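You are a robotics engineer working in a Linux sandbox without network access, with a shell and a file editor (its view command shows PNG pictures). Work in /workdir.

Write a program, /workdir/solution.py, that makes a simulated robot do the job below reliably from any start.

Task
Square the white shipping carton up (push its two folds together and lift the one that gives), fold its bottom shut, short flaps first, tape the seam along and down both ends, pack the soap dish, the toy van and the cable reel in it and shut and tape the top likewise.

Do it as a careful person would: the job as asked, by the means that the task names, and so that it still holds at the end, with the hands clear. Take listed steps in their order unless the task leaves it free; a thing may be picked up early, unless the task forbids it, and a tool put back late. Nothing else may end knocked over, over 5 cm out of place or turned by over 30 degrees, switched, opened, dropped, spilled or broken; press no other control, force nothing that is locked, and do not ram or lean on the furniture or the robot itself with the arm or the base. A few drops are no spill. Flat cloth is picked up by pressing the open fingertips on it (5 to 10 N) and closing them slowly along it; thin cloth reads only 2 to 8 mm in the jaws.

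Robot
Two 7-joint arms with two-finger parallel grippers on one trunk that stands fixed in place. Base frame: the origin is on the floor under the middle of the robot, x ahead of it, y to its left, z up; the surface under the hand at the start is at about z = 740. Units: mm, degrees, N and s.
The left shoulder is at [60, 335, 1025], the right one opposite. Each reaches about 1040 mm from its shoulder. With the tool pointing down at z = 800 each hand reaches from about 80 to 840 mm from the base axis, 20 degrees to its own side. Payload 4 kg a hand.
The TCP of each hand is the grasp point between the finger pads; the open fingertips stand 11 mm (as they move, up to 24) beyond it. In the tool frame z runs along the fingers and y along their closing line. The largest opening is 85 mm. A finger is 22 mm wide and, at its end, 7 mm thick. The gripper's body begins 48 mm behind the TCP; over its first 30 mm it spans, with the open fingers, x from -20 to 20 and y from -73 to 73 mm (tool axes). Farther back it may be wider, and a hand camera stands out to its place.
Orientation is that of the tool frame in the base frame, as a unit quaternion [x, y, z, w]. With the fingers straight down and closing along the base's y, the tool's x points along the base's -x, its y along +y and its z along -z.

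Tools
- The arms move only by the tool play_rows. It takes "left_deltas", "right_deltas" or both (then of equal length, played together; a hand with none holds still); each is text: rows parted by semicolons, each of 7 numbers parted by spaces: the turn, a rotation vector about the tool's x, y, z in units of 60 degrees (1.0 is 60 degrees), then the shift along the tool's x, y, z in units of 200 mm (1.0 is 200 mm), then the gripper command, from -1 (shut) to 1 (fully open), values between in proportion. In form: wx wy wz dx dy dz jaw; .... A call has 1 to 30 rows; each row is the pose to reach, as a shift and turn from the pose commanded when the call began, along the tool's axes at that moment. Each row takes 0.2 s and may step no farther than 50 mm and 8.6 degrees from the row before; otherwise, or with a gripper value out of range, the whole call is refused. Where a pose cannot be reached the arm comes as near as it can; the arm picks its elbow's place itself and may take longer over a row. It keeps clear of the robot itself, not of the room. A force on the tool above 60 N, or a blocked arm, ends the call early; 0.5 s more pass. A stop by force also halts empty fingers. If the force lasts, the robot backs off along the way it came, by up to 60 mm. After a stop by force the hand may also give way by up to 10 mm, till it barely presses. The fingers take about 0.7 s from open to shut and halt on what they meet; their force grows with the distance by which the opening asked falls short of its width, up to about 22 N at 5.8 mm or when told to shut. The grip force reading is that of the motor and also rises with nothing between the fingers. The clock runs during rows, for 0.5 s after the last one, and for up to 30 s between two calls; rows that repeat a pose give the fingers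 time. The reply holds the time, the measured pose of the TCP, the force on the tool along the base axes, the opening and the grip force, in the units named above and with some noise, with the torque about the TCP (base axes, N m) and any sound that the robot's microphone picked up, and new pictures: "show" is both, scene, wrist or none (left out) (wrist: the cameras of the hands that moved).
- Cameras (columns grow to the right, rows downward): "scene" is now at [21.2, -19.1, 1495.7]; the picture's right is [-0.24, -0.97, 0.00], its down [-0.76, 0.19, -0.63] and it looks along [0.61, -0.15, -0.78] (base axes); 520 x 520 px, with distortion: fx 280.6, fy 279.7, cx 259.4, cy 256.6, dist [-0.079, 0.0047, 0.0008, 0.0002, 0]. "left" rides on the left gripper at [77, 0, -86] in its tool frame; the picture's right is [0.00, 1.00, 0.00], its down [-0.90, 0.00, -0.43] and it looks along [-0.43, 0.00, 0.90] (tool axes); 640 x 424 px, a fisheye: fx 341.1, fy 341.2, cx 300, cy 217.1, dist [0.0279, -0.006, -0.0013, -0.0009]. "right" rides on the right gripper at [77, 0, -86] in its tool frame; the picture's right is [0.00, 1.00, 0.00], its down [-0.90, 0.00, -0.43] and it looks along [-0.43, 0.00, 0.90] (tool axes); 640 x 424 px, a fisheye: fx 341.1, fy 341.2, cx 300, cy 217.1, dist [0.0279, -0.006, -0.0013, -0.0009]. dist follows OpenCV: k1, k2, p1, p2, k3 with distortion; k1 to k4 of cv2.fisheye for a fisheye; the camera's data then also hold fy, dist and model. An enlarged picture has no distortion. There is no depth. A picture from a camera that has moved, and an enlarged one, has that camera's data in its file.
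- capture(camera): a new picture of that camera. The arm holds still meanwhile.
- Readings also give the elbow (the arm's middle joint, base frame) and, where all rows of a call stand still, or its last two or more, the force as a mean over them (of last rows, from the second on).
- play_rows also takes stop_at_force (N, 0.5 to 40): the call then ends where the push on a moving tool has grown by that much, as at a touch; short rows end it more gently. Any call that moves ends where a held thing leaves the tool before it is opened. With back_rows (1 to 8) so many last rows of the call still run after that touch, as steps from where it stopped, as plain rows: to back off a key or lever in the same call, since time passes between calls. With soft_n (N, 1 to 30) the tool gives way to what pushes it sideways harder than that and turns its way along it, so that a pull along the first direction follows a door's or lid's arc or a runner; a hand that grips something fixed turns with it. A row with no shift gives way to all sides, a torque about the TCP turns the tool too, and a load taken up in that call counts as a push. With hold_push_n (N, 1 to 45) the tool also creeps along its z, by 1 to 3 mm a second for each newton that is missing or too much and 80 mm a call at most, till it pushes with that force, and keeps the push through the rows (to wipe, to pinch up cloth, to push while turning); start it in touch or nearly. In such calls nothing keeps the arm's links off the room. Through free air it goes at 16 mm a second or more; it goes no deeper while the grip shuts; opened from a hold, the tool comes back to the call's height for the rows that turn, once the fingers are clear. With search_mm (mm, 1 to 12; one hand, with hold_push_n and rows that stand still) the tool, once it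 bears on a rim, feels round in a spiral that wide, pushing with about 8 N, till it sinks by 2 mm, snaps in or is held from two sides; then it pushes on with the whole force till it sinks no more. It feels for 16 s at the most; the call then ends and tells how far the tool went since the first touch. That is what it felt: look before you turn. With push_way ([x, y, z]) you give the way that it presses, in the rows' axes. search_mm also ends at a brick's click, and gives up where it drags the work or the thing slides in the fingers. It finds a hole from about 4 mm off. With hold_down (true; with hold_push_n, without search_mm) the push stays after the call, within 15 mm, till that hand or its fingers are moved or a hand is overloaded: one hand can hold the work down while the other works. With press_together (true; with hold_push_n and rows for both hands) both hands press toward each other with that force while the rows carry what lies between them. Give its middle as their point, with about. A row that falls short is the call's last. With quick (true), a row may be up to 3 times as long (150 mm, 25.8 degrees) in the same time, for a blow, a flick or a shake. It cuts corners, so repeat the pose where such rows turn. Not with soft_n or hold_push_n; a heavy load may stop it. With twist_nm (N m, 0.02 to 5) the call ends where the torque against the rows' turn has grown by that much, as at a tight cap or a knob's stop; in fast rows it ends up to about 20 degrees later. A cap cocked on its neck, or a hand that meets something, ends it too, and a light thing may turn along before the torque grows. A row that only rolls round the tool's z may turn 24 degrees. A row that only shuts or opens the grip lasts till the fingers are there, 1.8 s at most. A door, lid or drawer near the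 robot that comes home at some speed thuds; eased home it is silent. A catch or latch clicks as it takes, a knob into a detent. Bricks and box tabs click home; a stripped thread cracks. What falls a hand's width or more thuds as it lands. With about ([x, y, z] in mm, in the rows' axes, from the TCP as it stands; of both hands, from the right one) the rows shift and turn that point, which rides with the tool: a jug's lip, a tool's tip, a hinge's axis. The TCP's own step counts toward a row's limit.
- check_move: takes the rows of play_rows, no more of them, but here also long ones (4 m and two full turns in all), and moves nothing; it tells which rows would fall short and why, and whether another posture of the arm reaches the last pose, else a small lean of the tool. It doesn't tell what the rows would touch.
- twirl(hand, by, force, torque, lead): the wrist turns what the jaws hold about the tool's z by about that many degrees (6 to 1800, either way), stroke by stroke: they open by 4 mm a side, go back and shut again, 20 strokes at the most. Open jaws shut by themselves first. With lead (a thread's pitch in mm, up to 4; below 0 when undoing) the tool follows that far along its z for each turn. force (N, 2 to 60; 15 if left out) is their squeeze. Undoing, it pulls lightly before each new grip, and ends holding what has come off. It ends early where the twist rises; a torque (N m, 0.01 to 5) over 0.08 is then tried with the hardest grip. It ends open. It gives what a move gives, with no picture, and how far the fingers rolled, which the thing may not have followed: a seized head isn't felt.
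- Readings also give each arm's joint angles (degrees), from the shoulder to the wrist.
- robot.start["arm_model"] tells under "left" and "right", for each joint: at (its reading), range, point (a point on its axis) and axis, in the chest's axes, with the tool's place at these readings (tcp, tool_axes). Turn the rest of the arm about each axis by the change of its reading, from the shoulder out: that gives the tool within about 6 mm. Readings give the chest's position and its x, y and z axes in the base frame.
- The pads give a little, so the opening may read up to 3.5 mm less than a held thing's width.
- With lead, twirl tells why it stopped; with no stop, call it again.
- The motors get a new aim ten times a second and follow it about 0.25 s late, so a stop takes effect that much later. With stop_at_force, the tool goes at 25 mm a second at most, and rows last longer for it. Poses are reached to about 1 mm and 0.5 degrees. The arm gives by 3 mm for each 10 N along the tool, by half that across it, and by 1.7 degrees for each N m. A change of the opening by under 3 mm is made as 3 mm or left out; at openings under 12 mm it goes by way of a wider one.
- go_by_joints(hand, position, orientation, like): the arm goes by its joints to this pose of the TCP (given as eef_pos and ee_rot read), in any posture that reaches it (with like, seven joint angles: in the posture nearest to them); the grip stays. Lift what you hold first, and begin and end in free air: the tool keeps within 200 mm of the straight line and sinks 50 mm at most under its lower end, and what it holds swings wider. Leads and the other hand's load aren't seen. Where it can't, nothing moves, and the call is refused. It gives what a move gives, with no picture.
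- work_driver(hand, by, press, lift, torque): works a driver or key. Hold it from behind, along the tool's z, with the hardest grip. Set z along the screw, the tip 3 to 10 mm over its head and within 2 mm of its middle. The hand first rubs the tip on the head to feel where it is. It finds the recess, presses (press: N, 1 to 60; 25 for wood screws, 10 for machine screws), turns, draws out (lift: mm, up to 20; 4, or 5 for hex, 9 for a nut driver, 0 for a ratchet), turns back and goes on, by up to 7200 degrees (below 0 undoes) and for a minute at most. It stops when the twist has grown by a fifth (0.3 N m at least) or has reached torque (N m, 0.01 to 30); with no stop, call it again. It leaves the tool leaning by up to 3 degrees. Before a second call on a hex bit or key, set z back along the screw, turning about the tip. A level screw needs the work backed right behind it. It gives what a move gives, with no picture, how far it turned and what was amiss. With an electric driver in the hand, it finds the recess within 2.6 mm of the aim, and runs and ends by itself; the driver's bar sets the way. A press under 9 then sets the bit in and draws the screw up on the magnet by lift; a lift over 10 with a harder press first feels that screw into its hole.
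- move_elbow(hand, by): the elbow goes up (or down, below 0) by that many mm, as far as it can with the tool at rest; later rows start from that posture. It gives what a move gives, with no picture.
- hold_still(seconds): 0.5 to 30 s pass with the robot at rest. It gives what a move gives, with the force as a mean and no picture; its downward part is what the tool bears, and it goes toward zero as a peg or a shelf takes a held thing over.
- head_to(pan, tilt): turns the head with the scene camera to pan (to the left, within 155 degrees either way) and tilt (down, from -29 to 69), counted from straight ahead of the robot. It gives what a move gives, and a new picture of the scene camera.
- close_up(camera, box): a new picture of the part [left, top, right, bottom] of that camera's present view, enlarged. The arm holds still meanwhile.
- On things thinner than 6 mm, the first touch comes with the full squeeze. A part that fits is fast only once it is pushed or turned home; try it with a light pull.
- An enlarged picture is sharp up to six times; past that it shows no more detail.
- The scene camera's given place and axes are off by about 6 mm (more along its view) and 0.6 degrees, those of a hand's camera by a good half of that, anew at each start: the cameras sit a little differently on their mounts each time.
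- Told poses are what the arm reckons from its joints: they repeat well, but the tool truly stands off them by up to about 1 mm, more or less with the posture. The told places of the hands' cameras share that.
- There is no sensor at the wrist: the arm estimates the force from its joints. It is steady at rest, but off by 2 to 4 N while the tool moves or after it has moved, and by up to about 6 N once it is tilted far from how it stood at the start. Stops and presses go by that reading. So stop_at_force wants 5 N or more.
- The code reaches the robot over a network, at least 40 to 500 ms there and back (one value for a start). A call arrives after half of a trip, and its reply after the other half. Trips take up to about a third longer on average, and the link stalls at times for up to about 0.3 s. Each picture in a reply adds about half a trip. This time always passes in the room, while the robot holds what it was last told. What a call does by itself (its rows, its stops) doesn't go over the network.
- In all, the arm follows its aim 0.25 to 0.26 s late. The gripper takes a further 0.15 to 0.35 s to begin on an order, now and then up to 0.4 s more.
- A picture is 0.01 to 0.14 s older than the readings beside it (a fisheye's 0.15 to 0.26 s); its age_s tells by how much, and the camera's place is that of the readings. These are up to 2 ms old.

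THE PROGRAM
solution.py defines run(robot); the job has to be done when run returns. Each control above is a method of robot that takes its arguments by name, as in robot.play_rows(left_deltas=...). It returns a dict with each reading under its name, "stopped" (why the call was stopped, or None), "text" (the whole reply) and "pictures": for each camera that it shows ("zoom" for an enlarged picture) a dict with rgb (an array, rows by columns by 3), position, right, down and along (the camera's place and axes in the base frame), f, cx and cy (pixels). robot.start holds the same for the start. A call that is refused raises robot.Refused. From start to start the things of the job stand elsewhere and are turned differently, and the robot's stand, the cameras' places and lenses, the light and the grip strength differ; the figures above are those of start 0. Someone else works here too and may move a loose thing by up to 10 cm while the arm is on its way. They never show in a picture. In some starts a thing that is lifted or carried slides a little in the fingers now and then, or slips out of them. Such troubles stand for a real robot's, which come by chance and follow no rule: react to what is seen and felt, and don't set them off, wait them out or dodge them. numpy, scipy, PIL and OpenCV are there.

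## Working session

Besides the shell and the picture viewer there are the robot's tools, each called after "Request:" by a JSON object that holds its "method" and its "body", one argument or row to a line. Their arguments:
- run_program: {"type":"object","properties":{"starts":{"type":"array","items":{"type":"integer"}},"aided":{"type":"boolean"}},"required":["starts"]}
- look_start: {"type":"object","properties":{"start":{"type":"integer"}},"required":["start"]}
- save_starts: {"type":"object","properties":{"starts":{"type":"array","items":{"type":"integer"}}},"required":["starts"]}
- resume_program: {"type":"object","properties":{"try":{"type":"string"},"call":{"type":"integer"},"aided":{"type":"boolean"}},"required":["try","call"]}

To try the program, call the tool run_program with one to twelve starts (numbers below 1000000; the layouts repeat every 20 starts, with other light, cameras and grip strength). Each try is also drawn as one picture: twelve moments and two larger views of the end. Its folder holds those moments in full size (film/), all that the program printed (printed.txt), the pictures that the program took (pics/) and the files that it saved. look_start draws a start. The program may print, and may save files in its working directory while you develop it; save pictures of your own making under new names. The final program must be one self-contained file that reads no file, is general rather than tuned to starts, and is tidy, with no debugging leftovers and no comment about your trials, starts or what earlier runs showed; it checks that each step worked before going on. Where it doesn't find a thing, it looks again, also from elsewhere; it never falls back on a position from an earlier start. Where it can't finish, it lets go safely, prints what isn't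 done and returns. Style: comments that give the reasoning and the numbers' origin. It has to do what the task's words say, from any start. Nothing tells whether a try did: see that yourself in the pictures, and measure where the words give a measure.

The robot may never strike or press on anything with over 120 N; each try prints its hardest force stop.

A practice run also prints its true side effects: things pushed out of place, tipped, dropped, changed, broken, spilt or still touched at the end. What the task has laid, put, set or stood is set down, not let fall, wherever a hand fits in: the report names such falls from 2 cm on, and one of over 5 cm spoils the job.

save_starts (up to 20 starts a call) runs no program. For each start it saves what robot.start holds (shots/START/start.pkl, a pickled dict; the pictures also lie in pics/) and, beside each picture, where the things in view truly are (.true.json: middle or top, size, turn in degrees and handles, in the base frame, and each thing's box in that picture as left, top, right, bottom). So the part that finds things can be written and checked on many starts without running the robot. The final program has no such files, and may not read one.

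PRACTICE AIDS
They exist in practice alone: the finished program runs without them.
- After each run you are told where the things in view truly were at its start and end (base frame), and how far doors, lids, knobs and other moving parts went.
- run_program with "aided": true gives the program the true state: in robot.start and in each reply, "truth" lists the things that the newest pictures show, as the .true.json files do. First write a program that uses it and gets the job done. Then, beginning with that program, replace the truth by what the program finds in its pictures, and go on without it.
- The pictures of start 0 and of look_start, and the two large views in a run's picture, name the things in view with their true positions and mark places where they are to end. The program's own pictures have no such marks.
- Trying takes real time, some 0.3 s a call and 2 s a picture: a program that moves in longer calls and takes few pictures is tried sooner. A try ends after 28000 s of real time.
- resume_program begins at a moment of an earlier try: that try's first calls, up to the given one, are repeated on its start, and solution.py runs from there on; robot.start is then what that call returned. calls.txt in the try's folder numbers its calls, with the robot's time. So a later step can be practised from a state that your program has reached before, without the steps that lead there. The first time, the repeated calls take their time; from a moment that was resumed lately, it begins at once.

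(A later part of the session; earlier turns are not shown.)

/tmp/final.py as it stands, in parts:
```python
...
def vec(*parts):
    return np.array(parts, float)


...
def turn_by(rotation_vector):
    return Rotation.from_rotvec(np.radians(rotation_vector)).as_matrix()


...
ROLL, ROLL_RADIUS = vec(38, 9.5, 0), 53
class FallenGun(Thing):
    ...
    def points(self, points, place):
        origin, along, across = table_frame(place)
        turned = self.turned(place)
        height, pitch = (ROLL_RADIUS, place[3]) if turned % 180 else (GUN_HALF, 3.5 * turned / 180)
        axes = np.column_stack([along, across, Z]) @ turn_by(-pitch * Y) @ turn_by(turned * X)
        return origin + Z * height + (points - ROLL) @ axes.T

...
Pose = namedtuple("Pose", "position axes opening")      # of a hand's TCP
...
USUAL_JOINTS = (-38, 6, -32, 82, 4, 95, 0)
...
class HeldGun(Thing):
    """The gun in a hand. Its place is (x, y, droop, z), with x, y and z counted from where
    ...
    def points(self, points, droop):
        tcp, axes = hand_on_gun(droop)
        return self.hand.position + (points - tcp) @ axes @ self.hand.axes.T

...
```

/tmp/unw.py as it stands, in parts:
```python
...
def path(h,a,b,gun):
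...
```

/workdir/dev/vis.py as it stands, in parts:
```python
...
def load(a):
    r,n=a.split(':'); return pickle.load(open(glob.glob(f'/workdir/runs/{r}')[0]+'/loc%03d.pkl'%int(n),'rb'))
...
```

```bash
cd /workdir; for r in runs/04[3-9]_*; do grep -H -B1 -A1 "held thing left" $r/log.txt | grep -v TROUBLE | cut -c1-230; done | head -120
```

```text
runs/043_start1/log.txt-24 t51 overfold | L p[386 117 869] e[0.8 -1.4 3.7] F[-0.7 -4.1 6.6] M[0.0 -0.0 -0.1] w49 q[-5 27 -36 119 4 32 -118]
runs/043_start1/log.txt:   TEXT 26 stopped in row 4 (left hand): the held thing left the tool; the commanded pose is now the measured one
runs/043_start1/log.txt-27 t67 overfold | L p[383 20 970] e[0.0 0.6 0.0] F[0.0 -0.3 0.2] M[-0.0 0.1 -0.1] w49 q[9 21 -36 102 1 51 -131]
--
runs/043_start1/log.txt-  LOC 50 Box 53.5 90 90 1 guess [415 64 43] seen [413.8 61.1 42.2] 0.55 err [2.5 -0.6 0.2]
runs/043_start1/log.txt:   TEXT 455 stopped in row 8 (right hand): the held thing left the tool; the commanded pose is now the measured one
runs/043_start1/log.txt-456 t919 hold_down | R p[465 112 863] e[0.5 2.3 9.9] F[-2.0 -1.3 13.2] M[0.3 -0.0 0.0] w62 q[31 54 -37 66 31 70 -24]
runs/043_start12/log.txt-29 t57 open_up | L p[354 138 910] e[0.7 -0.6 7.0] F[-4.0 -0.6 15.0] M[0.1 -0.1 0.3] w51 q[-11 19 -38 120 -5 40 -105] | R p[340 32 935] e[-0.3 -0.7 -0.1] F[-0.5 1.2 2.1] M[-0.2 -0.0 0.1] w0 q[35 18 -10 112 
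runs/043_start12/log.txt:   TEXT 30 stopped in row 23 (left hand): the held thing left the tool; the commanded pose is now the measured one
runs/043_start12/log.txt-31 t63 overfold | L p[366 236 869] e[0.9 -0.7 3.2] F[-0.8 -0.6 8.3] M[0.1 -0.1 0.1] w50 q[-26 23 -36 125 -3 36 -88]
runs/043_start14/log.txt-29 t55 open_up | L p[380 146 909] e[1.7 -1.7 6.8] F[-3.1 -1.7 19.1] M[0.2 0.2 0.0] w52 q[-14 20 -40 119 -2 38 -118] | R p[388 44 935] e[-0.4 1.2 0.1] F[-1.3 -0.4 -0.2] M[0.1 -0.0 -0.2] w0 q[26 26 -17 100 -
runs/043_start14/log.txt:   TEXT 30 stopped in row 19 (left hand): the held thing left the tool; the commanded pose is now the measured one
runs/043_start14/log.txt-31 t60 overfold | L p[370 246 869] e[0.8 -0.4 3.2] F[1.0 -5.4 8.9] M[0.4 0.1 -0.0] w50 q[-32 23 -40 127 -1 32 -101]
--
runs/043_start14/log.txt-480 t949 JOINTS left [390 391 1152] [-38 6 -32 82 4 95 0]
runs/043_start14/log.txt:   TEXT 481 heard: thud / stopped in row 16 (left hand): the held thing left the tool; the commanded pose is now the measured one
runs/043_start14/log.txt-481 t952 travel | L p[429 482 1171] e[0.0 0.0 0.0] F[-1.1 -0.8 2.2] M[0.1 -0.2 0.1] w0 q[-33 13 -14 69 4 99 -107]
runs/043_start17/log.txt-29 t54 open_up | L p[361 112 909] e[0.5 -2.2 6.8] F[-3.0 -1.3 16.3] M[0.1 0.1 0.0] w52 q[-8 20 -41 119 0 38 -120] | R p[359 8 935] e[-0.8 -0.3 0.4] F[-1.2 1.5 0.9] M[-0.1 -0.0 0.0] w0 q[19 20 -24 110 -11 3
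runs/043_start17/log.txt:   TEXT 30 stopped in row 19 (left hand): the held thing left the tool; the commanded pose is now the measured one
runs/043_start17/log.txt-31 t60 overfold | L p[361 212 869] e[0.0 -1.7 3.2] F[-0.6 -3.7 9.8] M[-0.1 -0.2 0.0] w50 q[-25 23 -41 127 0 32 -103]
runs/043_start19/log.txt-92 t228 fetch | L p[392 361 922] e[-0.4 0.2 0.0] F[0.7 0.4 -5.7] M[-0.1 0.4 0.1] w22 q[-27 15 -26 116 8 51 163]
runs/043_start19/log.txt:   TEXT 93 heard: thud, thud / stopped in row 8 (left hand): the held thing left the tool; the commanded pose is now the measured one
runs/043_start19/log.txt-93 t230 travel | L p[392 353 1170] e[0.0 0.0 0.0] F[-0.1 1.0 -1.3] M[-0.1 -0.0 0.0] w0 q[-28 4 -26 80 2 96 160]
runs/043_start3/log.txt-91 t211 grip | L p[430 450 772] e[-0.5 -0.7 0.1] F[-3.6 -2.0 0.2] M[0.3 -0.7 0.0] w22 q[-12 36 10 118 -13 27 -156]
runs/043_start3/log.txt:   TEXT 93 stopped in row 10 (left hand): the held thing left the tool; the commanded pose is now the measured one
runs/043_start3/log.txt-93 t215 fetch | L p[430 451 922] e[0.0 0.0 0.0] F[-1.0 -0.1 -0.5] M[-0.2 -0.3 -0.0] w0 q[-7 19 15 108 -7 53 -161]
runs/043_start7/log.txt-475 t913 fetch | L p[464 473 922] e[1.6 -0.7 0.1] F[-3.7 -0.5 -4.2] M[-0.2 -0.1 0.1] w22 q[-10 24 14 101 -7 56 -162]
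runs/043_start7/log.txt:   TEXT 476 heard: thud / stopped in row 5 (left hand): the held thing left the tool; the commanded pose is now the measured one
runs/043_start7/log.txt-476 t915 travel | L p[463 473 1110] e[0.0 0.0 0.0] F[-2.3 -0.3 0.8] M[-0.2 -0.3 0.1] w0 q[-8 15 17 77 -5 88 -164]
runs/048_start21/log.txt-27 t55 open_up | L p[384 18 909] e[0.9 -1.9 6.9] F[-2.0 -2.4 14.3] M[-0.1 0.3 0.0] w51 q[6 29 -42 107 11 40 -139] | R p[341 -85 935] e[-0.7 -0.3 0.2] F[-0.4 1.3 -0.5] M[-0.1 0.1 -0.2] w0 q[13 12 -16 121 -2
runs/048_start21/log.txt:   TEXT 28 stopped in row 23 (left hand): the held thing left the tool; the commanded pose is now the measured one
runs/048_start21/log.txt-29 t61 overfold | L p[386 117 869] e[0.2 -2.2 3.2] F[-0.7 -4.1 8.4] M[-0.1 0.3 0.0] w50 q[-10 29 -43 119 11 32 -126]
--
runs/048_start21/log.txt-168 t360 JOINTS left [389 391 1151] [-37 6 -31 82 4 95 0]
runs/048_start21/log.txt:   TEXT 169 heard: thud / stopped in row 16 (left hand): the held thing left the tool; the commanded pose is now the measured one
runs/048_start21/log.txt-169 t364 travel | L p[429 411 1170] e[0.0 0.0 0.0] F[-1.3 -0.8 -0.2] M[-0.1 -0.0 -0.1] w0 q[-25 10 -16 73 3 98 -111]
--
runs/048_start21/log.txt-227 t564 grip | L p[373 326 768] e[-0.5 0.5 0.5] F[-1.2 -0.8 0.6] M[0.1 0.1 0.2] w22 q[-16 35 -23 131 40 21 53]
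runs/048_start21/log.txt:   TEXT 229 stopped in row 16 (left hand): the held thing left the tool; the commanded pose is now the measured one
runs/048_start21/log.txt-229 t580 lead | L p[393 349 1048] e[0.0 0.0 0.0] F[-1.5 -1.5 0.3] M[0.1 0.3 0.4] w0 q[-71 37 -46 100 -29 85 125]
runs/048_start22/log.txt-27 t51 open_up | L p[374 52 909] e[-0.2 -2.8 6.4] F[-1.9 -0.6 16.1] M[-0.1 -0.1 0.2] w52 q[0 25 -45 115 13 36 -151] | R p[373 -53 934] e[-0.6 -0.3 -0.6] F[-0.7 1.6 -1.5] M[-0.2 -0.1 -0.1] w0 q[4 21 -30 110
runs/048_start22/log.txt:   TEXT 28 stopped in row 16 (left hand): the held thing left the tool; the commanded pose is now the measured one
runs/048_start22/log.txt-29 t57 overfold | L p[358 150 869] e[1.3 -1.6 3.3] F[0.3 -2.8 8.6] M[-0.1 -0.2 0.2] w51 q[-18 24 -48 128 13 27 -137]
runs/048_start23/log.txt-35 t69 overfold | L p[421 240 869] e[0.9 -1.6 3.1] F[-0.7 -4.2 6.7] M[0.4 -0.2 0.2] w50 q[-23 27 -32 118 -2 37 -96]
runs/048_start23/log.txt:   TEXT 37 stopped in row 4 (left hand): the held thing left the tool; the commanded pose is now the measured one
runs/048_start23/log.txt-38 t85 overfold | L p[422 143 969] e[-0.3 0.2 -0.2] F[0.6 -2.7 0.8] M[0.6 0.0 -0.1] w50 q[-10 18 -34 106 -5 53 -110]
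runs/048_start24/log.txt-23 t43 open_up | L p[340 49 910] e[-0.1 -1.7 7.0] F[-2.6 -0.8 16.8] M[0.3 0.2 0.1] w52 q[3 22 -42 117 5 36 -136] | R p[340 -54 934] e[-0.1 0.8 -0.2] F[-0.7 1.4 -1.0] M[-0.2 0.0 0.0] w0 q[10 15 -26 118 -16 
runs/048_start24/log.txt:   TEXT 24 stopped in row 23 (left hand): the held thing left the tool; the commanded pose is now the measured one
runs/048_start24/log.txt-25 t49 overfold | L p[340 148 869] e[0.1 -2.0 3.1] F[-2.8 -3.6 9.2] M[0.3 0.0 0.2] w51 q[-15 23 -44 128 4 28 -120]
runs/048_start25/log.txt-30 t61 overfold | L p[447 163 868] e[0.4 -2.8 2.9] F[-2.2 -4.5 10.2] M[0.3 0.2 0.0] w50 q[-9 31 -30 109 -0 41 -99]
runs/048_start25/log.txt:   TEXT 32 stopped in row 4 (left hand): the held thing left the tool; the commanded pose is now the measured one
runs/048_start25/log.txt-33 t77 overfold | L p[433 68 970] e[0.1 0.5 0.2] F[-1.4 0.6 -0.7] M[-0.1 -0.1 -0.1] w50 q[3 24 -32 97 -1 56 -113]
runs/048_start27/log.txt-23 t48 open_up | L p[400 93 910] e[1.2 -1.9 7.1] F[-2.5 -0.1 15.9] M[0.1 0.2 -0.2] w52 q[1 24 -31 110 -3 43 -110] | R p[384 -11 934] e[-0.5 -0.8 -0.4] F[-0.6 -0.1 -0.1] M[-0.1 -0.1 -0.1] w0 q[20 20 -18 110
runs/048_start27/log.txt:   TEXT 24 stopped in row 23 (left hand): the held thing left the tool; the commanded pose is now the measured one
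runs/048_start27/log.txt-25 t54 overfold | L p[411 191 869] e[0.2 -1.8 3.4] F[-2.3 -2.7 10.9] M[0.2 -0.0 -0.0] w51 q[-14 27 -31 116 -2 38 -95]
runs/048_start29/log.txt-24 t48 overfold | L p[390 138 869] e[0.2 -2.1 3.1] F[-1.4 -2.5 6.5] M[-0.1 -0.2 0.1] w50 q[-8 25 -36 122 4 28 -128]
runs/048_start29/log.txt:   TEXT 26 stopped in row 4 (left hand): the held thing left the tool; the commanded pose is now the measured one
runs/048_start29/log.txt-27 t64 overfold | L p[409 43 970] e[-0.4 -0.5 0.3] F[-0.9 1.2 0.4] M[-0.1 -0.0 -0.1] w50 q[6 20 -35 103 2 49 -140]
--
runs/048_start29/log.txt-88 t195 grip | L p[431 410 772] e[0.1 -0.6 -0.2] F[-0.5 1.1 -0.6] M[-0.3 -0.2 0.2] w22 q[-7 36 8 120 -10 25 -154]
runs/048_start29/log.txt:   TEXT 90 stopped in row 10 (left hand): the held thing left the tool; the commanded pose is now the measured one
runs/048_start29/log.txt-90 t198 fetch | L p[432 411 923] e[0.0 0.0 0.0] F[0.9 1.1 -0.2] M[-0.1 0.1 -0.0] w0 q[-3 18 12 110 -5 52 -159]
--
runs/048_start29/log.txt-134 t307 fetch | L p[429 411 922] e[-0.0 -0.4 0.4] F[0.1 2.0 -3.5] M[-0.5 0.2 0.0] w22 q[-4 18 12 110 -4 53 -160]
runs/048_start29/log.txt:   TEXT 135 heard: thud / stopped in row 10 (left hand): the held thing left the tool; the commanded pose is now the measured one
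runs/048_start29/log.txt-135 t309 travel | L p[409 289 1170] e[0.0 0.0 0.0] F[0.6 0.9 0.7] M[-0.2 0.0 0.0] w0 q[10 5 4 78 -0 96 -152]
--
runs/048_start29/log.txt-378 t814 pick | R p[570 -278 829] e[-0.0 0.2 0.0] F[-1.1 -1.1 -2.6] M[0.3 -0.3 0.0] w32 q[-12 45 -30 89 26 53 -17]
runs/048_start29/log.txt:   TEXT 379 heard: thud / stopped in row 17 (right hand): the held thing left the tool; the commanded pose is now the measured one
runs/048_start29/log.txt-379 t818 travel | L p[455 316 1050] e[0.0 0.0 0.0] F[-0.3 1.0 1.0] M[0.0 0.0 -0.0] w85 q[-21 14 -15 92 -12 76 -80] | R p[511 -69 1050] e[0.0 0.0 0.0] F[0.0 -2.7 -0.2] M[0.5 0.0 0.2] w0 q[4 39 -56 65 32 90 
runs/048_start32/log.txt-29 t52 open_up | L p[353 134 909] e[0.2 -1.5 6.3] F[-3.8 1.0 20.1] M[-0.0 0.1 0.1] w52 q[-16 21 -47 120 2 40 -113] | R p[339 31 934] e[-1.1 -0.0 -0.8] F[1.4 -1.3 -2.3] M[0.4 0.3 0.1] w0 q[33 18 -14 112 -14
runs/048_start32/log.txt:   TEXT 30 stopped in row 21 (left hand): the held thing left the tool; the commanded pose is now the measured one
runs/048_start32/log.txt-31 t57 overfold | L p[366 233 868] e[0.7 -0.8 3.0] F[-0.7 -2.9 8.2] M[0.0 -0.1 0.1] w50 q[-32 26 -46 125 5 36 -98]
runs/048_start34/log.txt-34 t67 open_up | L p[375 145 909] e[-0.2 -1.1 6.9] F[-3.0 -2.6 17.9] M[0.1 0.2 0.1] w51 q[-11 18 -36 120 -4 38 -115] | R p[384 41 935] e[-0.2 -0.0 0.5] F[0.4 -0.5 -1.4] M[0.2 0.2 0.0] w0 q[26 25 -18 102 -1
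runs/048_start34/log.txt:   TEXT 35 stopped in row 23 (left hand): the held thing left the tool; the commanded pose is now the measured one
runs/048_start34/log.txt-36 t73 overfold | L p[367 243 869] e[-0.1 -1.7 3.3] F[-1.9 -4.1 9.0] M[0.1 -0.1 0.1] w50 q[-28 21 -36 128 -5 32 -97]
runs/049_start41/log.txt-162 t325 JOINTS left [448 278 1312] [58 -20 45 81 -4 74 16]
runs/049_start41/log.txt:   TEXT 163 heard: thud, thud / stopped (left hand): the held thing left the tool; the commanded pose is now the measured one
runs/049_start41/log.txt-163 t326 JOINTS left [449 278 1310] [58 -19 46 82 -4 74 16]
runs/049_start46/log.txt-267 t499 pick | R p[445 -359 829] e[-0.1 -0.8 0.2] F[-0.1 0.1 -2.3] M[-0.1 0.0 -0.2] w32 q[-25 33 -29 114 24 40 -23]
runs/049_start46/log.txt:   TEXT 268 heard: thud / stopped in row 18 (right hand): the held thing left the tool; the commanded pose is now the measured one
runs/049_start46/log.txt-268 t503 travel | L p[455 315 1050] e[0.0 0.0 0.0] F[0.5 1.3 -1.4] M[-0.2 0.2 -0.1] w85 q[-29 15 -25 92 -9 76 -84] | R p[454 -95 1050] e[0.0 0.0 0.0] F[0.0 -1.4 -1.2] M[0.3 0.0 0.1] w0 q[-4 33 -61 78 28 86
--
runs/049_start46/log.txt-322 t588 pick | R p[447 -287 826] e[-0.9 -0.8 -0.5] F[-0.7 -1.3 -1.0] M[0.2 -0.1 -0.2] w48 q[-27 34 -30 116 2 34 -92]
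runs/049_start46/log.txt:   TEXT 323 heard: thud / stopped in row 12 (right hand): the held thing left the tool; the commanded pose is now the measured one
runs/049_start46/log.txt-323 t591 travel | L p[454 316 1050] e[0.0 0.0 0.0] F[0.3 0.5 -2.7] M[-0.2 0.1 0.1] w85 q[-29 15 -26 92 -9 76 -83] | R p[444 13 1049] e[0.0 0.0 0.0] F[-0.5 -1.6 -2.0] M[0.4 -0.2 -0.2] w9 q[9 30 -42 75 7 74 
runs/049_start50/log.txt-293 t626 grip | R p[626 -379 776] e[0.3 -0.1 0.0] F[-2.4 0.7 -2.1] M[-0.1 -0.3 0.2] w48 q[-20 58 -18 69 2 62 -62]
runs/049_start50/log.txt:   TEXT 295 stopped in row 4 (right hand): the held thing left the tool; the commanded pose is now the measured one
runs/049_start50/log.txt-295 t630 pick | R p[626 -379 827] e[0.0 0.0 0.0] F[-1.7 2.3 -3.4] M[0.0 -0.2 -0.1] w36 q[-20 54 -18 67 2 68 -62]
runs/049_start53/log.txt-29 t53 overfold | L p[442 82 870] e[1.3 -2.7 4.1] F[0.2 -5.9 9.5] M[0.2 0.0 0.1] w49 q[-1 33 -35 107 8 37 -124]
runs/049_start53/log.txt:   TEXT 31 stopped in row 4 (left hand): the held thing left the tool; the commanded pose is now the measured one
runs/049_start53/log.txt-32 t68 overfold | L p[441 -13 970] e[-0.3 0.5 0.8] F[0.1 -1.6 0.3] M[0.4 -0.0 -0.1] w49 q[12 29 -34 90 6 55 -135]
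runs/049_start56/log.txt-24 t48 overfold | L p[374 140 869] e[0.4 -1.5 3.2] F[0.4 -4.3 10.8] M[-0.0 0.2 -0.1] w50 q[-8 24 -35 123 0 30 -116]
runs/049_start56/log.txt:   TEXT 26 stopped in row 4 (left hand): the held thing left the tool; the commanded pose is now the measured one
runs/049_start56/log.txt-27 t63 overfold | L p[377 43 970] e[-0.3 0.3 0.8] F[1.7 1.1 0.9] M[-0.1 0.2 -0.3] w50 q[6 18 -35 106 -1 49 -130]
runs/049_start57/log.txt-35 t58 open_up | L p[362 111 909] e[1.6 -2.6 6.8] F[-2.3 -1.9 21.2] M[0.3 0.4 0.0] w52 q[-8 20 -40 119 0 38 -120] | R p[360 8 935] e[-0.2 0.1 -0.1] F[0.4 -0.3 -1.0] M[-0.1 -0.0 -0.1] w0 q[20 20 -22 110 -12
runs/049_start57/log.txt:   TEXT 36 stopped in row 23 (left hand): the held thing left the tool; the commanded pose is now the measured one
runs/049_start57/log.txt-37 t65 overfold | L p[361 211 869] e[0.7 -2.0 3.1] F[-0.9 -3.8 8.9] M[0.0 -0.1 0.0] w50 q[-25 23 -41 127 0 32 -103]
runs/049_start59/log.txt-390 t822 lay_strip | R p[348 14 923] e[-0.1 0.6 -0.3] F[-0.1 0.2 -0.1] M[0.0 0.1 0.0] w71 q[23 32 -41 96 24 61 -30]
runs/049_start59/log.txt:   TEXT 391 stopped in row 7 (right hand): the held thing left the tool; the commanded pose is now the measured one
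runs/049_start59/log.txt-392 t827 hold_down | R p[349 15 863] e[0.6 1.4 9.9] F[-0.7 1.1 19.5] M[-0.3 0.5 -0.1] w60 q[26 37 -37 101 27 52 -33]
```

```bash
cd /workdir; cat dev/build.sh; cat dev/res.py; cat dev/sub.py; ls dev; cat > /tmp/arm.py <<'EOF'
import pickle, numpy as np, sys
sys.path.insert(0,'/workdir')
s=pickle.load(open('/workdir/shots/0/start.pkl','rb'))
print(s['arm_model']['left']['range'])
EOF
python3 /tmp/arm.py; grep -h -A1 "lay_strip | L" runs/049_*/log.txt | grep "lay_strip | L" | cut -c1-200 | awk 'NR%1==0' | grep -E "p\[[0-9]+ [0-9]+ 1[01][0-9][0-9]\]" | head -60
```

```text
#!/bin/bash
# build.sh [final] | build.sh [extra python lines...]
cd /workdir; cat src/?_*.py > /tmp/final.py
if [ "$1" = final ]; then cp /tmp/final.py solution.py; else cat /tmp/final.py dev/hooks.py > solution.py; for l in "$@"; do if [ -f "$l" ]; then cat "$l"; else echo "$l"; fi >> solution.py; done; fi
python3 -m py_compile solution.py && wc -l /tmp/final.py
import sys,pickle,base64,glob
run=glob.glob(f'/workdir/runs/{sys.argv[1]}')[0]; n=int(sys.argv[2])
d=pickle.load(open(f'{run}/state{n:02d}.pkl','rb'))
print('RESUME=%r'%base64.b64encode(pickle.dumps(d[:2])).decode()); print(d[2],file=sys.stderr)
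def sub(f,*pairs):
    import glob
    p=glob.glob('/workdir/src/'+f+'*')[0]; s=open(p).read()
    for a,b in zip(pairs[::2],pairs[1::2]):
        assert s.count(a)>=1,(f,a); s=s.replace(a,b)
    open(p,'w').write(s)
build.sh
dropped.py
dropped2.py
e1.py
e10.py
e11.py
e12.py
e13.py
e14.py
e15.py
e2.py
e3.py
e4.py
e5.py
e6.py
e7.py
e8.py
e9.py
fg.py
hooks.py
lay.py
lib0.py
lib1.py
mk.sh
mock.py
mont.py
raw.py
res.py
sub.py
tapes.py
util.py
vis.py
[[-175.0, 175.0], [-126.0, 126.0], [-175.0, 175.0], [2.0, 145.0], [-175.0, 175.0], [-117.0, 117.0], [-175.0, 175.0]]
171 t362 lay_strip | L p[627 237 1031] e[-0.5 -0.3 0.2] F[1.5 -0.1 -3.8] M[0.4 0.0 -0.2] w22 q[131 -61 123 76 -25 68 39]
181 t375 lay_strip | L p[578 195 1175] e[-0.2 0.6 0.9] F[2.3 1.1 -5.9] M[0.0 -0.1 -0.4] w22 q[122 -30 111 86 -23 60 43]
415 t820 lay_strip | L p[578 197 1106] e[-0.5 1.0 -0.0] F[0.7 1.5 -5.2] M[-0.1 -0.2 -0.3] w22 q[122 -33 115 97 150 -49 -125]
143 t299 lay_strip | L p[618 241 1030] e[-0.5 0.5 -1.6] F[1.0 -0.5 -2.6] M[0.6 -0.3 -0.2] w22 q[125 -67 108 81 -11 61 29]
154 t312 lay_strip | L p[568 196 1174] e[0.0 1.2 -1.4] F[2.6 0.7 -3.8] M[0.3 -0.1 -0.3] w22 q[115 -38 94 90 -9 53 31]
150 t300 lay_strip | L p[617 238 1032] e[0.5 0.5 1.4] F[-1.4 1.6 -4.1] M[0.1 -0.2 0.2] w22 q[123 -70 103 85 -7 56 26]
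165 t316 lay_strip | L p[559 187 1176] e[-0.7 1.0 0.9] F[-1.0 0.3 -5.9] M[-0.1 -0.3 0.2] w22 q[113 -40 88 94 -5 47 27]
467 t849 lay_strip | L p[559 197 1108] e[-0.2 -0.0 -0.9] F[-1.4 -0.8 -6.0] M[0.0 -0.3 0.2] w22 q[-13 18 2 100 116 -68 -100]
142 t315 lay_strip | L p[626 234 1031] e[-0.4 0.9 -1.2] F[3.5 1.2 -1.6] M[0.5 -0.0 -0.4] w22 q[126 -67 108 80 -11 61 29]
154 t330 lay_strip | L p[574 187 1176] e[-0.2 1.0 -1.2] F[0.8 1.1 -3.6] M[0.2 -0.1 -0.1] w22 q[118 -38 95 89 -9 52 30]
402 t828 lay_strip | L p[568 196 1108] e[-0.1 0.5 -1.1] F[1.6 1.6 -4.2] M[0.1 -0.2 -0.1] w22 q[-2 19 16 96 116 -73 -102]
138 t295 lay_strip | L p[621 244 1032] e[-0.0 0.4 -0.4] F[-0.5 -0.5 -4.0] M[0.2 -0.2 0.2] w22 q[122 -75 95 83 4 57 18]
151 t310 lay_strip | L p[567 195 1178] e[0.2 0.2 0.2] F[0.2 -2.2 -4.9] M[-0.0 -0.1 0.1] w22 q[115 -47 81 92 9 49 16]
388 t756 lay_strip | L p[565 194 1108] e[-0.1 1.2 -0.5] F[-0.8 -1.2 -5.2] M[-0.1 -0.2 0.2] w22 q[-33 20 -26 99 124 -60 -105]
132 t313 lay_strip | L p[631 228 1031] e[0.1 1.2 -0.6] F[-2.1 0.0 -5.0] M[0.4 -0.5 0.4] w22 q[125 -75 96 82 3 57 19]
144 t329 lay_strip | L p[578 182 1177] e[0.8 1.2 -0.1] F[-1.7 0.3 -6.2] M[-0.0 -0.5 0.1] w22 q[118 -47 84 91 8 49 17]
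523 t1084 lay_strip | L p[568 196 1110] e[-0.0 -0.1 -0.1] F[-1.8 0.7 -4.9] M[0.3 -0.5 0.1] w22 q[122 -72 64 101 51 54 -14]
153 t336 lay_strip | L p[608 274 1031] e[-0.8 -0.6 -0.6] F[1.0 -1.6 -6.1] M[-0.1 0.2 -0.2] w22 q[120 -73 98 83 1 61 20]
165 t352 lay_strip | L p[557 226 1176] e[-0.3 0.6 -1.1] F[1.0 -1.4 -6.4] M[0.0 0.2 -0.2] w22 q[111 -46 82 91 6 53 19]
412 t857 lay_strip | L p[554 223 1106] e[-0.3 1.1 -0.2] F[1.4 -0.4 -5.5] M[-0.1 0.2 -0.1] w22 q[114 -30 112 102 149 -49 -123]
147 t299 lay_strip | L p[607 249 1031] e[-0.4 0.5 0.3] F[0.5 -4.0 -0.6] M[1.1 0.1 0.4] w22 q[120 -74 97 85 2 57 19]
157 t311 lay_strip | L p[559 205 1176] e[-0.1 0.6 -0.0] F[0.2 -3.4 -2.0] M[0.7 0.2 0.1] w22 q[112 -46 82 93 7 50 18]
411 t772 lay_strip | L p[563 202 1107] e[0.0 -0.3 -0.7] F[-1.4 -5.4 -2.7] M[0.8 -0.1 0.6] w22 q[118 -32 112 100 150 -47 -125]
140 t294 lay_strip | L p[582 245 1031] e[0.2 0.5 0.5] F[1.8 6.8 1.4] M[0.6 0.1 -0.5] w22 q[116 -71 98 94 -3 50 23]
153 t308 lay_strip | L p[532 197 1174] e[-1.1 0.7 0.3] F[1.0 4.6 -0.7] M[0.2 0.1 -0.5] w22 q[106 -41 80 100 -1 44 22]
404 t765 lay_strip | L p[549 190 1106] e[-0.5 0.5 0.0] F[1.8 2.4 -1.8] M[0.2 -0.0 -0.4] w22 q[-4 16 14 103 114 -70 -98]
146 t305 lay_strip | L p[592 307 1031] e[0.7 -0.5 0.1] F[-0.3 -0.9 -3.8] M[0.3 -0.3 0.2] w22 q[112 -79 89 88 11 58 12]
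158 t320 lay_strip | L p[544 257 1176] e[0.9 0.1 0.1] F[-1.0 0.8 -6.8] M[-0.3 -0.5 0.1] w22 q[105 -51 74 96 15 51 11]
409 t783 lay_strip | L p[545 263 1105] e[-0.5 0.1 -1.0] F[-1.1 -0.2 -4.5] M[0.0 -0.3 0.1] w22 q[110 -69 66 104 44 54 -8]
139 t317 lay_strip | L p[616 239 1033] e[0.2 0.6 1.4] F[-1.3 -1.0 -1.8] M[0.6 -0.6 0.4] w22 q[124 -67 106 83 -10 59 28]
150 t332 lay_strip | L p[565 193 1179] e[0.1 0.1 1.4] F[-1.9 -0.5 -4.0] M[0.3 -0.6 0.3] w22 q[114 -38 92 91 -7 51 30]
394 t822 lay_strip | L p[567 196 1109] e[-0.7 0.9 -0.3] F[0.1 0.0 -2.8] M[0.5 -0.3 0.4] w22 q[120 -32 113 98 151 -49 -126]
145 t328 lay_strip | L p[614 230 1031] e[-0.6 0.3 0.1] F[-3.1 -2.4 -4.4] M[-0.1 -0.5 0.7] w22 q[124 -69 104 84 -8 57 26]
156 t342 lay_strip | L p[564 185 1176] e[-0.5 0.3 0.1] F[-2.1 -1.3 -5.9] M[-0.2 -0.7 0.2] w22 q[115 -39 90 92 -5 50 27]
406 t848 lay_strip | L p[557 196 1109] e[-0.5 -0.1 -0.1] F[-0.5 -2.0 -6.3] M[-0.1 -0.6 0.0] w22 q[-40 21 -34 100 126 -58 -106]
```

```bash
cd /workdir; cat src/a_geom.py src/b_things.py
```

```text
"""Square up a flat carton, shut and tape its bottom, pack it, shut and tape its top.

Units are mm, degrees, N and s, in the base frame. A thing's place on the table is
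(x, y, heading). The carton is headed along its seams, toward the left hand's end.
"""
import re
from collections import namedtuple
from contextlib import suppress
from functools import partial
from itertools import product

import cv2
import numpy as np
from scipy.spatial.transform import Rotation

X, Y, Z = np.eye(3)
HANDS = ("left", "right")
TABLE = 740.0       # nominal height; where a millimetre counts it is felt for


class Trouble(Exception):
    """A step did not work."""


class OutOfReach(Trouble):
    """An arm fell short of a pose."""


# ---------------------------------------------------------------- geometry

def vec(*parts):
    return np.array(parts, float)


def unit(v):
    return v / np.linalg.norm(v, axis=-1, keepdims=True)


def cos_sin(degrees):
    return np.cos(np.radians(degrees)), np.sin(np.radians(degrees))


def wrap(degrees, period=360):
    return (degrees + period / 2) % period - period / 2


def heading(degrees):
    return vec(*cos_sin(degrees), 0)


def heading_of(v):
    return np.degrees(np.arctan2(v[1], v[0]))


def turn_by(rotation_vector):
    return Rotation.from_rotvec(np.radians(rotation_vector)).as_matrix()


def turn_of(matrix):
    return np.degrees(Rotation.from_matrix(matrix).as_rotvec())


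def tool_axes(z, x):
    """Tool frame with the fingers along z and the camera's side toward x."""
    z = unit(z)
    x = unit(x - z * (x @ z))
    return np.column_stack([x, np.cross(z, x), z])


def table_frame(place):
    """Origin on the table, the heading, and the direction to its left."""
    return vec(place[0], place[1], TABLE), heading(place[2]), heading(place[2] + 90)


# ---------------------------------------------------------------- the things

def block(xs, ys, zs):
    return np.array([(x, y, z) for x in xs for y in ys for z in zs], float)


def drum(x, y, radius, zs):
    return np.array([vec(x, y, z) + radius * heading(a) for a in range(0, 360, 30) for z in zs])


class Thing:
    """A coloured shape: convex solids in a frame that stands on the table."""

    spacing = 14        # between the outline's probes
    enough = 0.45       # share of the outline that has to lie on an edge

    def __init__(self, name, colour, shape, turns=range(-24, 25, 6)):
        self.name, self.colour, self.shape = name, colour, shape
        self.turns = turns

    def variants(self, guess):
        """The places at a guessed spot that a search begins with."""
        return [vec(*guess[:2], guess[2] + turn, *guess[3:]) for turn in self.turns]

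    def solids(self, place):
        origin, along, across = table_frame(place)
        return [origin + solid @ [along, across, Z] for solid in self.shape]

    def layers(self, place):
        """The outlines to look for, each as a colour and its solids."""
        return [(self.colour, self.solids(place))]


class Fingers(Thing):
    """A hand's open fingers: the pads and their backs. Their place is a shift in tool axes,
    counted from where their dark outline shows to a camera that sits as told."""

    spacing = 4

    def __init__(self, hand):
        parts = (((-9, 12), (42.5, 49.5), (-27, 9.2)), ((-5.5, 8.5), (49.5, 55), (-27, 0.7)))
        super().__init__("fingers", "dark",
                         [block(*part) * (1, side, 1) for part in parts for side in (-1, 1)])
        self.hand = hand

    def solids(self, place):
        return [self.hand.position + (solid + place) @ self.hand.axes.T for solid in self.shape]


# The carton measures 200 x 140 x 100, in 4 mm card, with 70 mm flaps. From its centre:
END, SIDE = 102.0, 72.0                 # the middle of an end wall and of a long wall
CARD = 1.5                              # from there to the card's face
SHORT_HINGE, LONG_HINGE = 47.5, 51.5    # the creases of the short and of the long flaps
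FLAP = 70.0
SHUT, OPEN = LONG_HINGE + 2, LONG_HINGE + FLAP      # a shut end, the rim of an open one
# From close by, much of its outline shows against the white leaflet, so less of it must do.


class Tube(Thing):
    """The carton before it is square: it lies on a long wall, with its flaps out.

    Its place is that of this wall, headed along it toward the left fold. The place's
    fourth number is the angle in that fold: 2 when flat, 90 when square.
    """

    spacing, enough = 25, 0.3
    centre = SIDE + CARD

    def __init__(self):
        super().__init__("carton", "white", None)

    def variants(self, guess):
        return [vec(*guess[:2], guess[2] + turn, angle)
                for turn in self.turns for angle in (2, 25, 45, 65, 80, 90)]

    def solids(self, place):
        c, s = cos_sin(place[3])
        rise = vec(-2 * SIDE * c, 0, 2 * SIDE * s)
        wall = block((-100, END), (-OPEN, OPEN), (1, 4))
        self.shape = [np.vstack([wall, wall + rise])]
        return super().solids(place)


class Lying(Thing):
    """The square carton on a long wall. Its bottom end, open or shut, faces the robot."""

    spacing, enough = 25, 0.3
    centre = SIDE + CARD    # above the table

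    def __init__(self, bottom):
        super().__init__("carton", "white", [
            block((-END - CARD, END + CARD), (-OPEN, bottom), (0, 2 * self.centre))])


class Box(Thing):
    """The standing carton: the height of its centre, and how far the short and the
    long flaps of its upper end are folded in (0 is upright, 90 shut)."""

    spacing, enough = 20, 0.3

    def __init__(self, centre, short, long):
        self.centre, self.short, self.long = centre, short, long
        shape = [block((-END - CARD, END + CARD), (-SIDE - CARD, SIDE + CARD),
                       (0, centre + LONG_HINGE))]
        for out, span, half, hinge, angle in ((X, Y * SIDE, END, SHORT_HINGE, short),
                                              (Y, X * END, SIDE, LONG_HINGE, long)):
            c, s = cos_sin(angle)
            shape += [np.array([side * out * (half - r * s) + Z * (centre + hinge + r * c) + corner
                                for r in (0, FLAP) for corner in (-span, span)])
                      for side in (-1, 1) if angle < 90]
        super().__init__("carton", "white", shape)


# The gun lies on its side. Its frame is at the middle of its bounding box, 29 mm up,
# with x from the handle to the roller. Its handle and the roll's hub are blue.
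GUN_HALF = 29
GUN = Thing("tape gun", "blue", [block((-153, -26), (-27, -7), (17, 41)),
                                 drum(38, 9.5, 37, (52, 54))], range(0, 360, 8))
GUN.enough = 0.65       # lying the wrong way up, it still has half of that outline
ROLL, ROLL_RADIUS = vec(38, 9.5, 0), 53


class FallenGun(Thing):
    """The gun as it may lie after a fall: its handle, its roll of tape and the hub.

    Its place is that of the roll's middle, and goes on with how far the nose points up and
    how far the gun is turned about its length. At 0 the hub is up, at 180 the side plate.
    At 90 either way it stands on the roll's rim, and only then can it rock.
    """

    enough = 0.4        # from straight above, the roll's side is as pale as the table

    def __init__(self):
        super().__init__(GUN.name, None, None)

    def variants(self, guess):
        if len(guess) > 3:      # the head, looking aslant, has told the attitude
            return super().variants(guess)
        return [vec(*guess[:2], turn, *attitude) for turn in range(0, 360, 4)
                for attitude in ((0, 0), (0, 180), (0, 90), (20, -90), (35, -90))]

    @staticmethod
    def turned(place):
        return 90 * round(place[4] / 90)

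    def points(self, points, place):
        origin, along, across = table_frame(place)
        turned = self.turned(place)
        height, pitch = (ROLL_RADIUS, place[3]) if turned % 180 else (GUN_HALF, 3.5 * turned / 180)
        axes = np.column_stack([along, across, Z]) @ turn_by(-pitch * Y) @ turn_by(turned * X)
        return origin + Z * height + (points - ROLL) @ axes.T

    def layers(self, place):
        handle, hub = (solid - GUN_HALF * Z for solid in GUN.shape)
        roll = drum(*ROLL[:2], ROLL_RADIUS, (-24, 24))
        if self.turned(place) == 180:   # the plate hides the handle's root and half of the roll
            handle[:, 0] = np.minimum(handle[:, 0], -34)
            hub, roll = (np.maximum(solid * (1, 1, -1), (-99, 17, -99)) for solid in (hub, roll))
        parts = [("blue", handle), ("orange", roll), ("blue", hub)]
        return [(colour, [self.points(solid, place)])
                for colour, solid in parts[:2 if self.turned(place) % 180 else 3]]


# The goods lie on a board, and are headed along their length.
BOARD = 9
DISH = Thing("soap dish", "teal", [block((-44, 44), (-26, 26), (BOARD + 2, BOARD + 22))],
             range(0, 180, 15))
VAN = Thing("toy van", "red", [np.vstack([block((-38, 38), (-16, 16), (BOARD + 6, BOARD + 22)),
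                                          block((-30, 30), (-16, 16), (BOARD + 36,))])],
            range(0, 180, 15))
REEL = Thing("cable reel", "yellow", [drum(0, 0, 24.5, (BOARD, BOARD + 30))], (0,))
```

```bash
cd /workdir; cat src/?_*.py > /tmp/fin.py; cat > /tmp/arm.py <<'EOF'
import pickle, numpy as np, sys
sys.path.insert(0,'/tmp')
from fin import *
s=pickle.load(open('/workdir/shots/0/start.pkl','rb'))
def fk(j):
    arm=s['arm_model']['left']
    position, axes = np.array(arm["tcp"]), np.transpose(arm["tool_axes"])
    for k in reversed(range(7)):
        turn = turn_by(np.multiply(arm["axis"][k], j[k] - arm["at"][k]))
        position, axes = arm["point"][k] + turn @ (position - arm["point"][k]), turn @ axes
    return Pose(np.array(s['chest position'])+position,axes,0)
def gun(p,pt): return HeldGun(p).points(vec(*pt),38)
if __name__=='__main__':
  for q in ([116,-35,93,82,-9,60,27],[122,-33,115,97,150,-49,-125],[-13,18,2,100,116,-68,-100],[122,-72,64,101,51,54,-14]):
    print(q)
    for j in np.linspace(q,USUAL_JOINTS,9):
        p=fk(j); print(np.round(j),p.position.round(),'roll',gun(p,ROLL).round(),'nose',gun(p,(150,-50,0)).round())
EOF
python3 /tmp/arm.py; grep -h -B1 -A14 "unwind | L" runs/049_start40/log.txt | cut -c1-150 | head -70
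```

```text
[116, -35, 93, 82, -9, 60, 27]
[116. -35.  93.  82.  -9.  60.  27.] [ 569.  198. 1225.] roll [ 519.  162. 1154.] nose [ 521.  168. 1028.]
[ 97. -30.  77.  82.  -7.  64.  24.] [ 525.  246. 1282.] roll [ 484.  210. 1206.] nose [ 495.  227. 1081.]
[ 78. -25.  62.  82.  -6.  69.  20.] [ 482.  269. 1310.] roll [ 446.  239. 1228.] nose [ 459.  272. 1106.]
[ 58. -20.  46.  82.  -4.  73.  17.] [ 452.  279. 1310.] roll [ 416.  256. 1226.] nose [ 421.  306. 1109.]
[ 39. -14.  30.  82.  -2.  78.  14.] [ 435.  286. 1288.] roll [ 395.  270. 1205.] nose [ 383.  334. 1096.]
[20. -9. 15. 82. -1. 82. 10.] [ 428.  300. 1253.] roll [ 378.  287. 1174.] nose [ 345.  359. 1075.]
[ 0. -4. -1. 82.  1. 86.  7.] [ 421.  324. 1214.] roll [ 361.  309. 1143.] nose [ 304.  381. 1055.]
[-19.   1. -16.  82.   2.  91.   3.] [ 409.  356. 1177.] roll [ 341.  333. 1117.] nose [ 262.  397. 1041.]
[-38.   6. -32.  82.   4.  95.   0.] [ 389.  391. 1151.] roll [ 317.  357. 1102.] nose [ 220.  407. 1037.]
[122, -33, 115, 97, 150, -49, -125]
[ 122.  -33.  115.   97.  150.  -49. -125.] [ 577.  196. 1107.] roll [ 526.  158. 1038.] nose [529. 161. 911.]
[ 102.  -28.   97.   95.  132.  -31. -109.] [ 652.  272. 1287.] roll [ 652.  219. 1210.] nose [ 712.  222. 1098.]
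[ 82. -23.  78.  93. 114. -13. -94.] [ 657.  371. 1432.] roll [ 699.  327. 1361.] nose [ 783.  359. 1272.]
[ 62. -18.  60.  91.  95.   5. -78.] [ 626.  453. 1507.] roll [ 687.  432. 1439.] nose [ 762.  497. 1360.]
[ 42. -14.  42.  90.  77.  23. -62.] [ 591.  507. 1501.] roll [ 649.  506. 1427.] nose [ 691.  592. 1344.]
[ 22.  -9.  23.  88.  59.  41. -47.] [ 561.  533. 1426.] roll [ 596.  540. 1338.] nose [ 594.  628. 1247.]
[  2.  -4.   5.  86.  40.  59. -31.] [ 522.  525. 1310.] roll [ 519.  523. 1216.] nose [ 472.  598. 1125.]
[-18.   1. -14.  84.  22.  77. -16.] [ 462.  474. 1201.] roll [ 420.  453. 1119.] nose [ 339.  512. 1042.]
[-38.   6. -32.  82.   4.  95.   0.] [ 389.  391. 1151.] roll [ 317.  357. 1102.] nose [ 220.  407. 1037.]
[-13, 18, 2, 100, 116, -68, -100]
[ -13.   18.    2.  100.  116.  -68. -100.] [ 563.  195. 1109.] roll [ 515.  156. 1038.] nose [522. 159. 911.]
[-16.  16.  -2.  98. 102. -48. -88.] [ 673.  252. 1173.] roll [ 664.  211. 1089.] nose [711. 231. 972.]
[-19.  15.  -6.  96.  88. -27. -75.] [ 735.  345. 1235.] roll [ 756.  314. 1148.] nose [ 813.  363. 1046.]
[-22.  14. -11.  93.  74.  -7. -62.] [ 744.  447. 1269.] roll [ 776.  432. 1182.] nose [ 818.  506. 1087.]
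[-26.  12. -15.  91.  60.  14. -50.] [ 708.  529. 1264.] roll [ 734.  525. 1174.] nose [ 742.  609. 1079.]
[-29.  10. -19.  89.  46.  34. -38.] [ 644.  566. 1227.] roll [ 650.  561. 1134.] nose [ 621.  638. 1037.]
[-32.   9. -24.  86.  32.  54. -25.] [ 565.  548. 1180.] roll [ 544.  531. 1090.] nose [482. 593. 998.]
[-35.   8. -28.  84.  18.  75. -12.] [ 479.  482. 1148.] roll [ 431.  451. 1073.] nose [345. 502. 994.]
[-38.   6. -32.  82.   4.  95.   0.] [ 389.  391. 1151.] roll [ 317.  357. 1102.] nose [ 220.  407. 1037.]
[122, -72, 64, 101, 51, 54, -14]
[122. -72.  64. 101.  51.  54. -14.] [ 566.  192. 1113.] roll [ 518.  152. 1043.] nose [525. 152. 916.]
[102. -62.  52.  99.  45.  59. -12.] [ 533.  315. 1219.] roll [ 506.  271. 1140.] nose [ 530.  285. 1016.]
[ 82. -52.  40.  96.  39.  64. -10.] [ 466.  378. 1294.] roll [ 453.  342. 1208.] nose [ 484.  378. 1090.]
[ 62. -43.  28.  94.  33.  69.  -9.] [ 405.  388. 1332.] roll [ 397.  366. 1241.] nose [ 421.  425. 1131.]
[ 42. -33.  16.  92.  28.  74.  -7.] [ 373.  369. 1332.] roll [ 360.  361. 1240.] nose [ 365.  439. 1140.]
[ 22. -23.   4.  89.  22.  80.  -5.] [ 371.  352. 1301.] roll [ 343.  350. 1212.] nose [ 321.  438. 1122.]
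[  2. -14.  -8.  87.  16.  85.  -4.] [ 382.  350. 1250.] roll [ 335.  347. 1169.] nose [ 284.  432. 1090.]
[-18.  -4. -20.  84.  10.  90.  -2.] [ 391.  366. 1195.] roll [ 327.  350. 1128.] nose [ 250.  422. 1057.]
[-38.   6. -32.  82.   4.  95.   0.] [ 389.  391. 1151.] roll [ 317.  357. 1102.] nose [ 220.  407. 1037.]
1 t6 travel | L p[389 391 1151] e[0.0 -0.6 0.2] F[0.4 0.1 -1.4] M[0.0 -0.1 0.1] w85 q[-6 4 5 83 1 95 4] | R p[389 -391 1151] e[-0.3 -0.6 0.6] F[-0.4 -
2 t7 unwind | L p[389 391 1151] e[-0.2 -0.2 0.1] F[0.2 0.2 -0.9] M[0.0 -0.1 0.1] w85 q[-6 4 5 83 1 95 4]
3 t8 JOINTS left [389 391 1150] [-12 4 -3 83 1 95 3]
4 t9 JOINTS left [389 391 1149] [-16 5 -7 83 2 95 3]
5 t10 JOINTS left [389 392 1150] [-26 5 -18 82 2 95 2]
6 t12 JOINTS left [389 391 1151] [-37 6 -31 82 4 95 0]
  LOC 1 Tube 1 guess [420 150 90 2] seen [475.8 140.6 91.8 1.5] 0.90 err [1.8 8.8 0.8 1.5]
  LOC 2 tape gun 1 guess [460 420 0] seen [519.9 366.0 11.4] 0.83 err [4.9 10.0 0.4]
  LOC 3 soap dish 1 guess [500 -250 0] seen [536.7 -359.3 9.0] 1.00 err [-1.3 10.7 179.0]
  LOC 4 toy van 1 guess [500 -250 0] seen [526.9 -277.6 1.7] 0.74 err [3.9 8.4 171.7]
  LOC 5 cable reel 1 guess [500 -250 0] seen [511.3 -204.2 1.4] 1.00 err [1.3 7.8 171.4]
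-- done 0 call 12 t17 err[2 9 1]
== 1 square the carton
13 t19 travel | L p[389 391 1151] e[-0.1 0.3 0.0] F[-0.4 0.8 -1.4] M[0.0 -0.2 -0.0] w85 q[-37 6 -31 82 4 95 0] | R p[389 -391 1151] e[-0.1 -0.5 0.6] F
  LOC 6 Tube 1 guess [476 141 92 2] seen [475.8 140.6 91.8 1.5] 0.89 err [1.8 8.8 0.8 1.5]
17 t26 travel | L p[432 268 896] e[0.1 0.0 -0.0] F[0.7 0.5 0.3] M[0.0 0.1 0.1] w0 q[-18 23 -26 113 1 45 -99] | R p[444 -133 897] e[0.3 -0.1 0.1] F[-0.
--
106 t243 travel | L p[390 391 1150] e[1.2 0.3 -0.2] F[-1.9 1.0 -0.8] M[-0.1 -0.4 -0.0] w0 q[-10 5 -0 82 1 95 4] | R p[389 -392 1151] e[-0.5 -0.5 0.1] 
107 t244 unwind | L p[390 391 1151] e[1.1 0.1 -0.0] F[-1.9 1.0 -0.9] M[-0.1 -0.4 0.0] w0 q[-10 5 -0 83 1 95 4]
108 t245 JOINTS left [390 391 1150] [-18 5 -10 82 2 95 3]
109 t246 JOINTS left [390 391 1150] [-26 5 -18 82 2 95 2]
110 t248 JOINTS left [389 391 1151] [-38 6 -32 82 4 95 0]
111 t253 travel | L p[483 341 962] e[-0.7 -0.6 -0.1] F[-0.8 1.0 -0.6] M[0.0 -0.3 0.0] w85 q[-40 32 -59 96 30 69 142]
  LOC 18 tape gun 1 guess [520 366 11] seen [515.1 355.1 10.8] 0.95 err [0.1 -0.9 -0.2]
114 t257 travel | L p[479 331 842] e[-0.1 -0.2 -0.1] F[-0.4 1.4 0.0] M[-0.1 -0.2 0.1] w55 q[-33 41 -50 107 40 51 132]
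115 t261 take_handle | L p[479 331 772] e[-0.3 -0.3 -0.1] F[-0.5 0.3 -0.6] M[-0.1 -0.1 0.1] w55 q[-28 47 -42 110 48 42 126]
116 t262 grip | L p[479 331 772] e[-0.3 -0.3 0.0] F[0.1 0.7 -0.3] M[0.1 -0.1 0.1] w22 q[-28 47 -42 110 48 42 126]
118 t266 fetch | L p[478 332 922] e[-0.5 0.6 0.3] F[-0.5 0.5 -5.7] M[0.0 0.0 0.1] w22 q[-38 35 -58 101 32 63 139]
120 t275 travel | L p[380 120 1150] e[0.1 0.5 -0.2] F[-0.6 0.5 -3.7] M[0.2 -0.1 0.2] w22 q[16 11 -22 76 4 94 -142]
121 t276 travel | R p[389 -391 1151] e[-0.3 -0.3 0.0] F[-0.4 0.1 -0.5] M[-0.1 0.1 0.1] w0 q[-30 5 -22 82 3 95 1]
  GUN {'centre': [408.0, 84.0, 1144.0], 'yaw': -75.0, 'tilt': 3, 'handles': [[367.0, 170.0, 1150.0]]} model centre [407.8 81.8 1121.9] [406.8 85.8 114
  LOC 19 tape gun 1 guess [0 0 20 0] seen [15.2 6.7 3.2 -12.0] 0.91
125 t282 travel | R p[440 1 1220] e[0.2 0.6 0.2] F[-0.5 0.1 0.8] M[0.0 -0.1 0.0] w0 q[17 22 -11 56 -25 96 -106]
--
183 t380 travel | R p[389 -392 1151] e[-0.1 -0.8 0.1] F[0.6 -0.1 0.2] M[-0.1 0.2 0.1] w70 q[-25 5 -17 82 2 95 2]
184 t380 unwind | L p[578 195 1230] e[0.0 0.4 0.0] F[1.9 1.3 -6.2] M[-0.1 -0.0 -0.5] w22 q[124 -28 112 77 -23 67 38]
185 t382 JOINTS left [555 223 1262] [112 -27 99 77 -18 69 33]
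186 t383 JOINTS left [529 242 1286] [101 -23 91 77 -19 71 32]
187 t385 JOINTS left [504 256 1300] [89 -21 81 78 -17 73 29]
188 t386 JOINTS left [483 264 1306] [78 -18 71 78 -16 75 27]
189 t387 JOINTS left [466 270 1303] [66 -16 61 79 -14 77 25]
190 t389 JOINTS left [453 276 1294] [52 -13 49 79 -13 79 23]
191 t390 JOINTS left [444 281 1281] [43 -11 40 79 -10 81 19]
192 t392 JOINTS left [437 289 1262] [31 -8 29 80 -8 83 16]
193 t393 JOINTS left [432 301 1242] [19 -6 18 80 -6 85 14]
194 t394 JOINTS left [427 315 1219] [10 -4 10 81 -4 87 11]
195 t396 JOINTS left [421 332 1198] [9 -2 11 81 -1 89 7]
196 t397 JOINTS left [413 351 1180] [8 0 12 82 -0 91 6]
197 t400 JOINTS left [402 370 1163] [-24 3 -20 82 2 93 3]
198 t401 JOINTS left [390 392 1151] [-37 6 -31 82 4 95 0]
--
417 t825 travel | R p[388 -392 1151] e[-0.9 -0.6 0.2] F[-0.6 0.4 -0.7] M[-0.1 0.0 0.0] w70 q[-12 4 -2 83 1 95 3]
418 t826 unwind | L p[579 197 1230] e[0.5 0.6 -0.4] F[1.5 1.1 -5.5] M[0.0 -0.1 -0.4] w22 q[123 -25 115 80 150 -66 -138]
419 t827 JOINTS left [614 210 1332] [112 -22 106 80 138 -55 -127]
420 t829 JOINTS left [632 240 1430] [100 -20 96 80 128 -44 -118]
421 t830 JOINTS left [637 281 1512] [88 -17 86 80 116 -34 -107]
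422 t832 JOINTS left [632 325 1574] [73 -14 74 80 104 -23 -97]
423 t834 JOINTS left [624 370 1606] [61 -12 61 80 95 -11 -88]
424 t836 JOINTS left [617 413 1610] [53 -12 52 81 87 3 -78]
425 t837 JOINTS left [612 453 1587] [38 -9 39 81 76 13 -68]
426 t839 JOINTS left [606 485 1538] [28 -7 29 81 67 26 -60]
427 t840 JOINTS left [594 509 1470] [19 -5 20 81 56 37 -49]
428 t842 JOINTS left [574 518 1388] [10 -3 12 81 46 49 -40]
429 t843 JOINTS left [542 511 1304] [10 -1 13 82 36 61 -30]
430 t846 JOINTS left [498 485 1228] [9 1 14 82 24 72 -19]
431 t848 JOINTS left [446 443 1174] [-25 4 -20 82 14 84 -10]
432 t850 JOINTS left [389 391 1150] [-37 6 -31 82 4 95 0]
```

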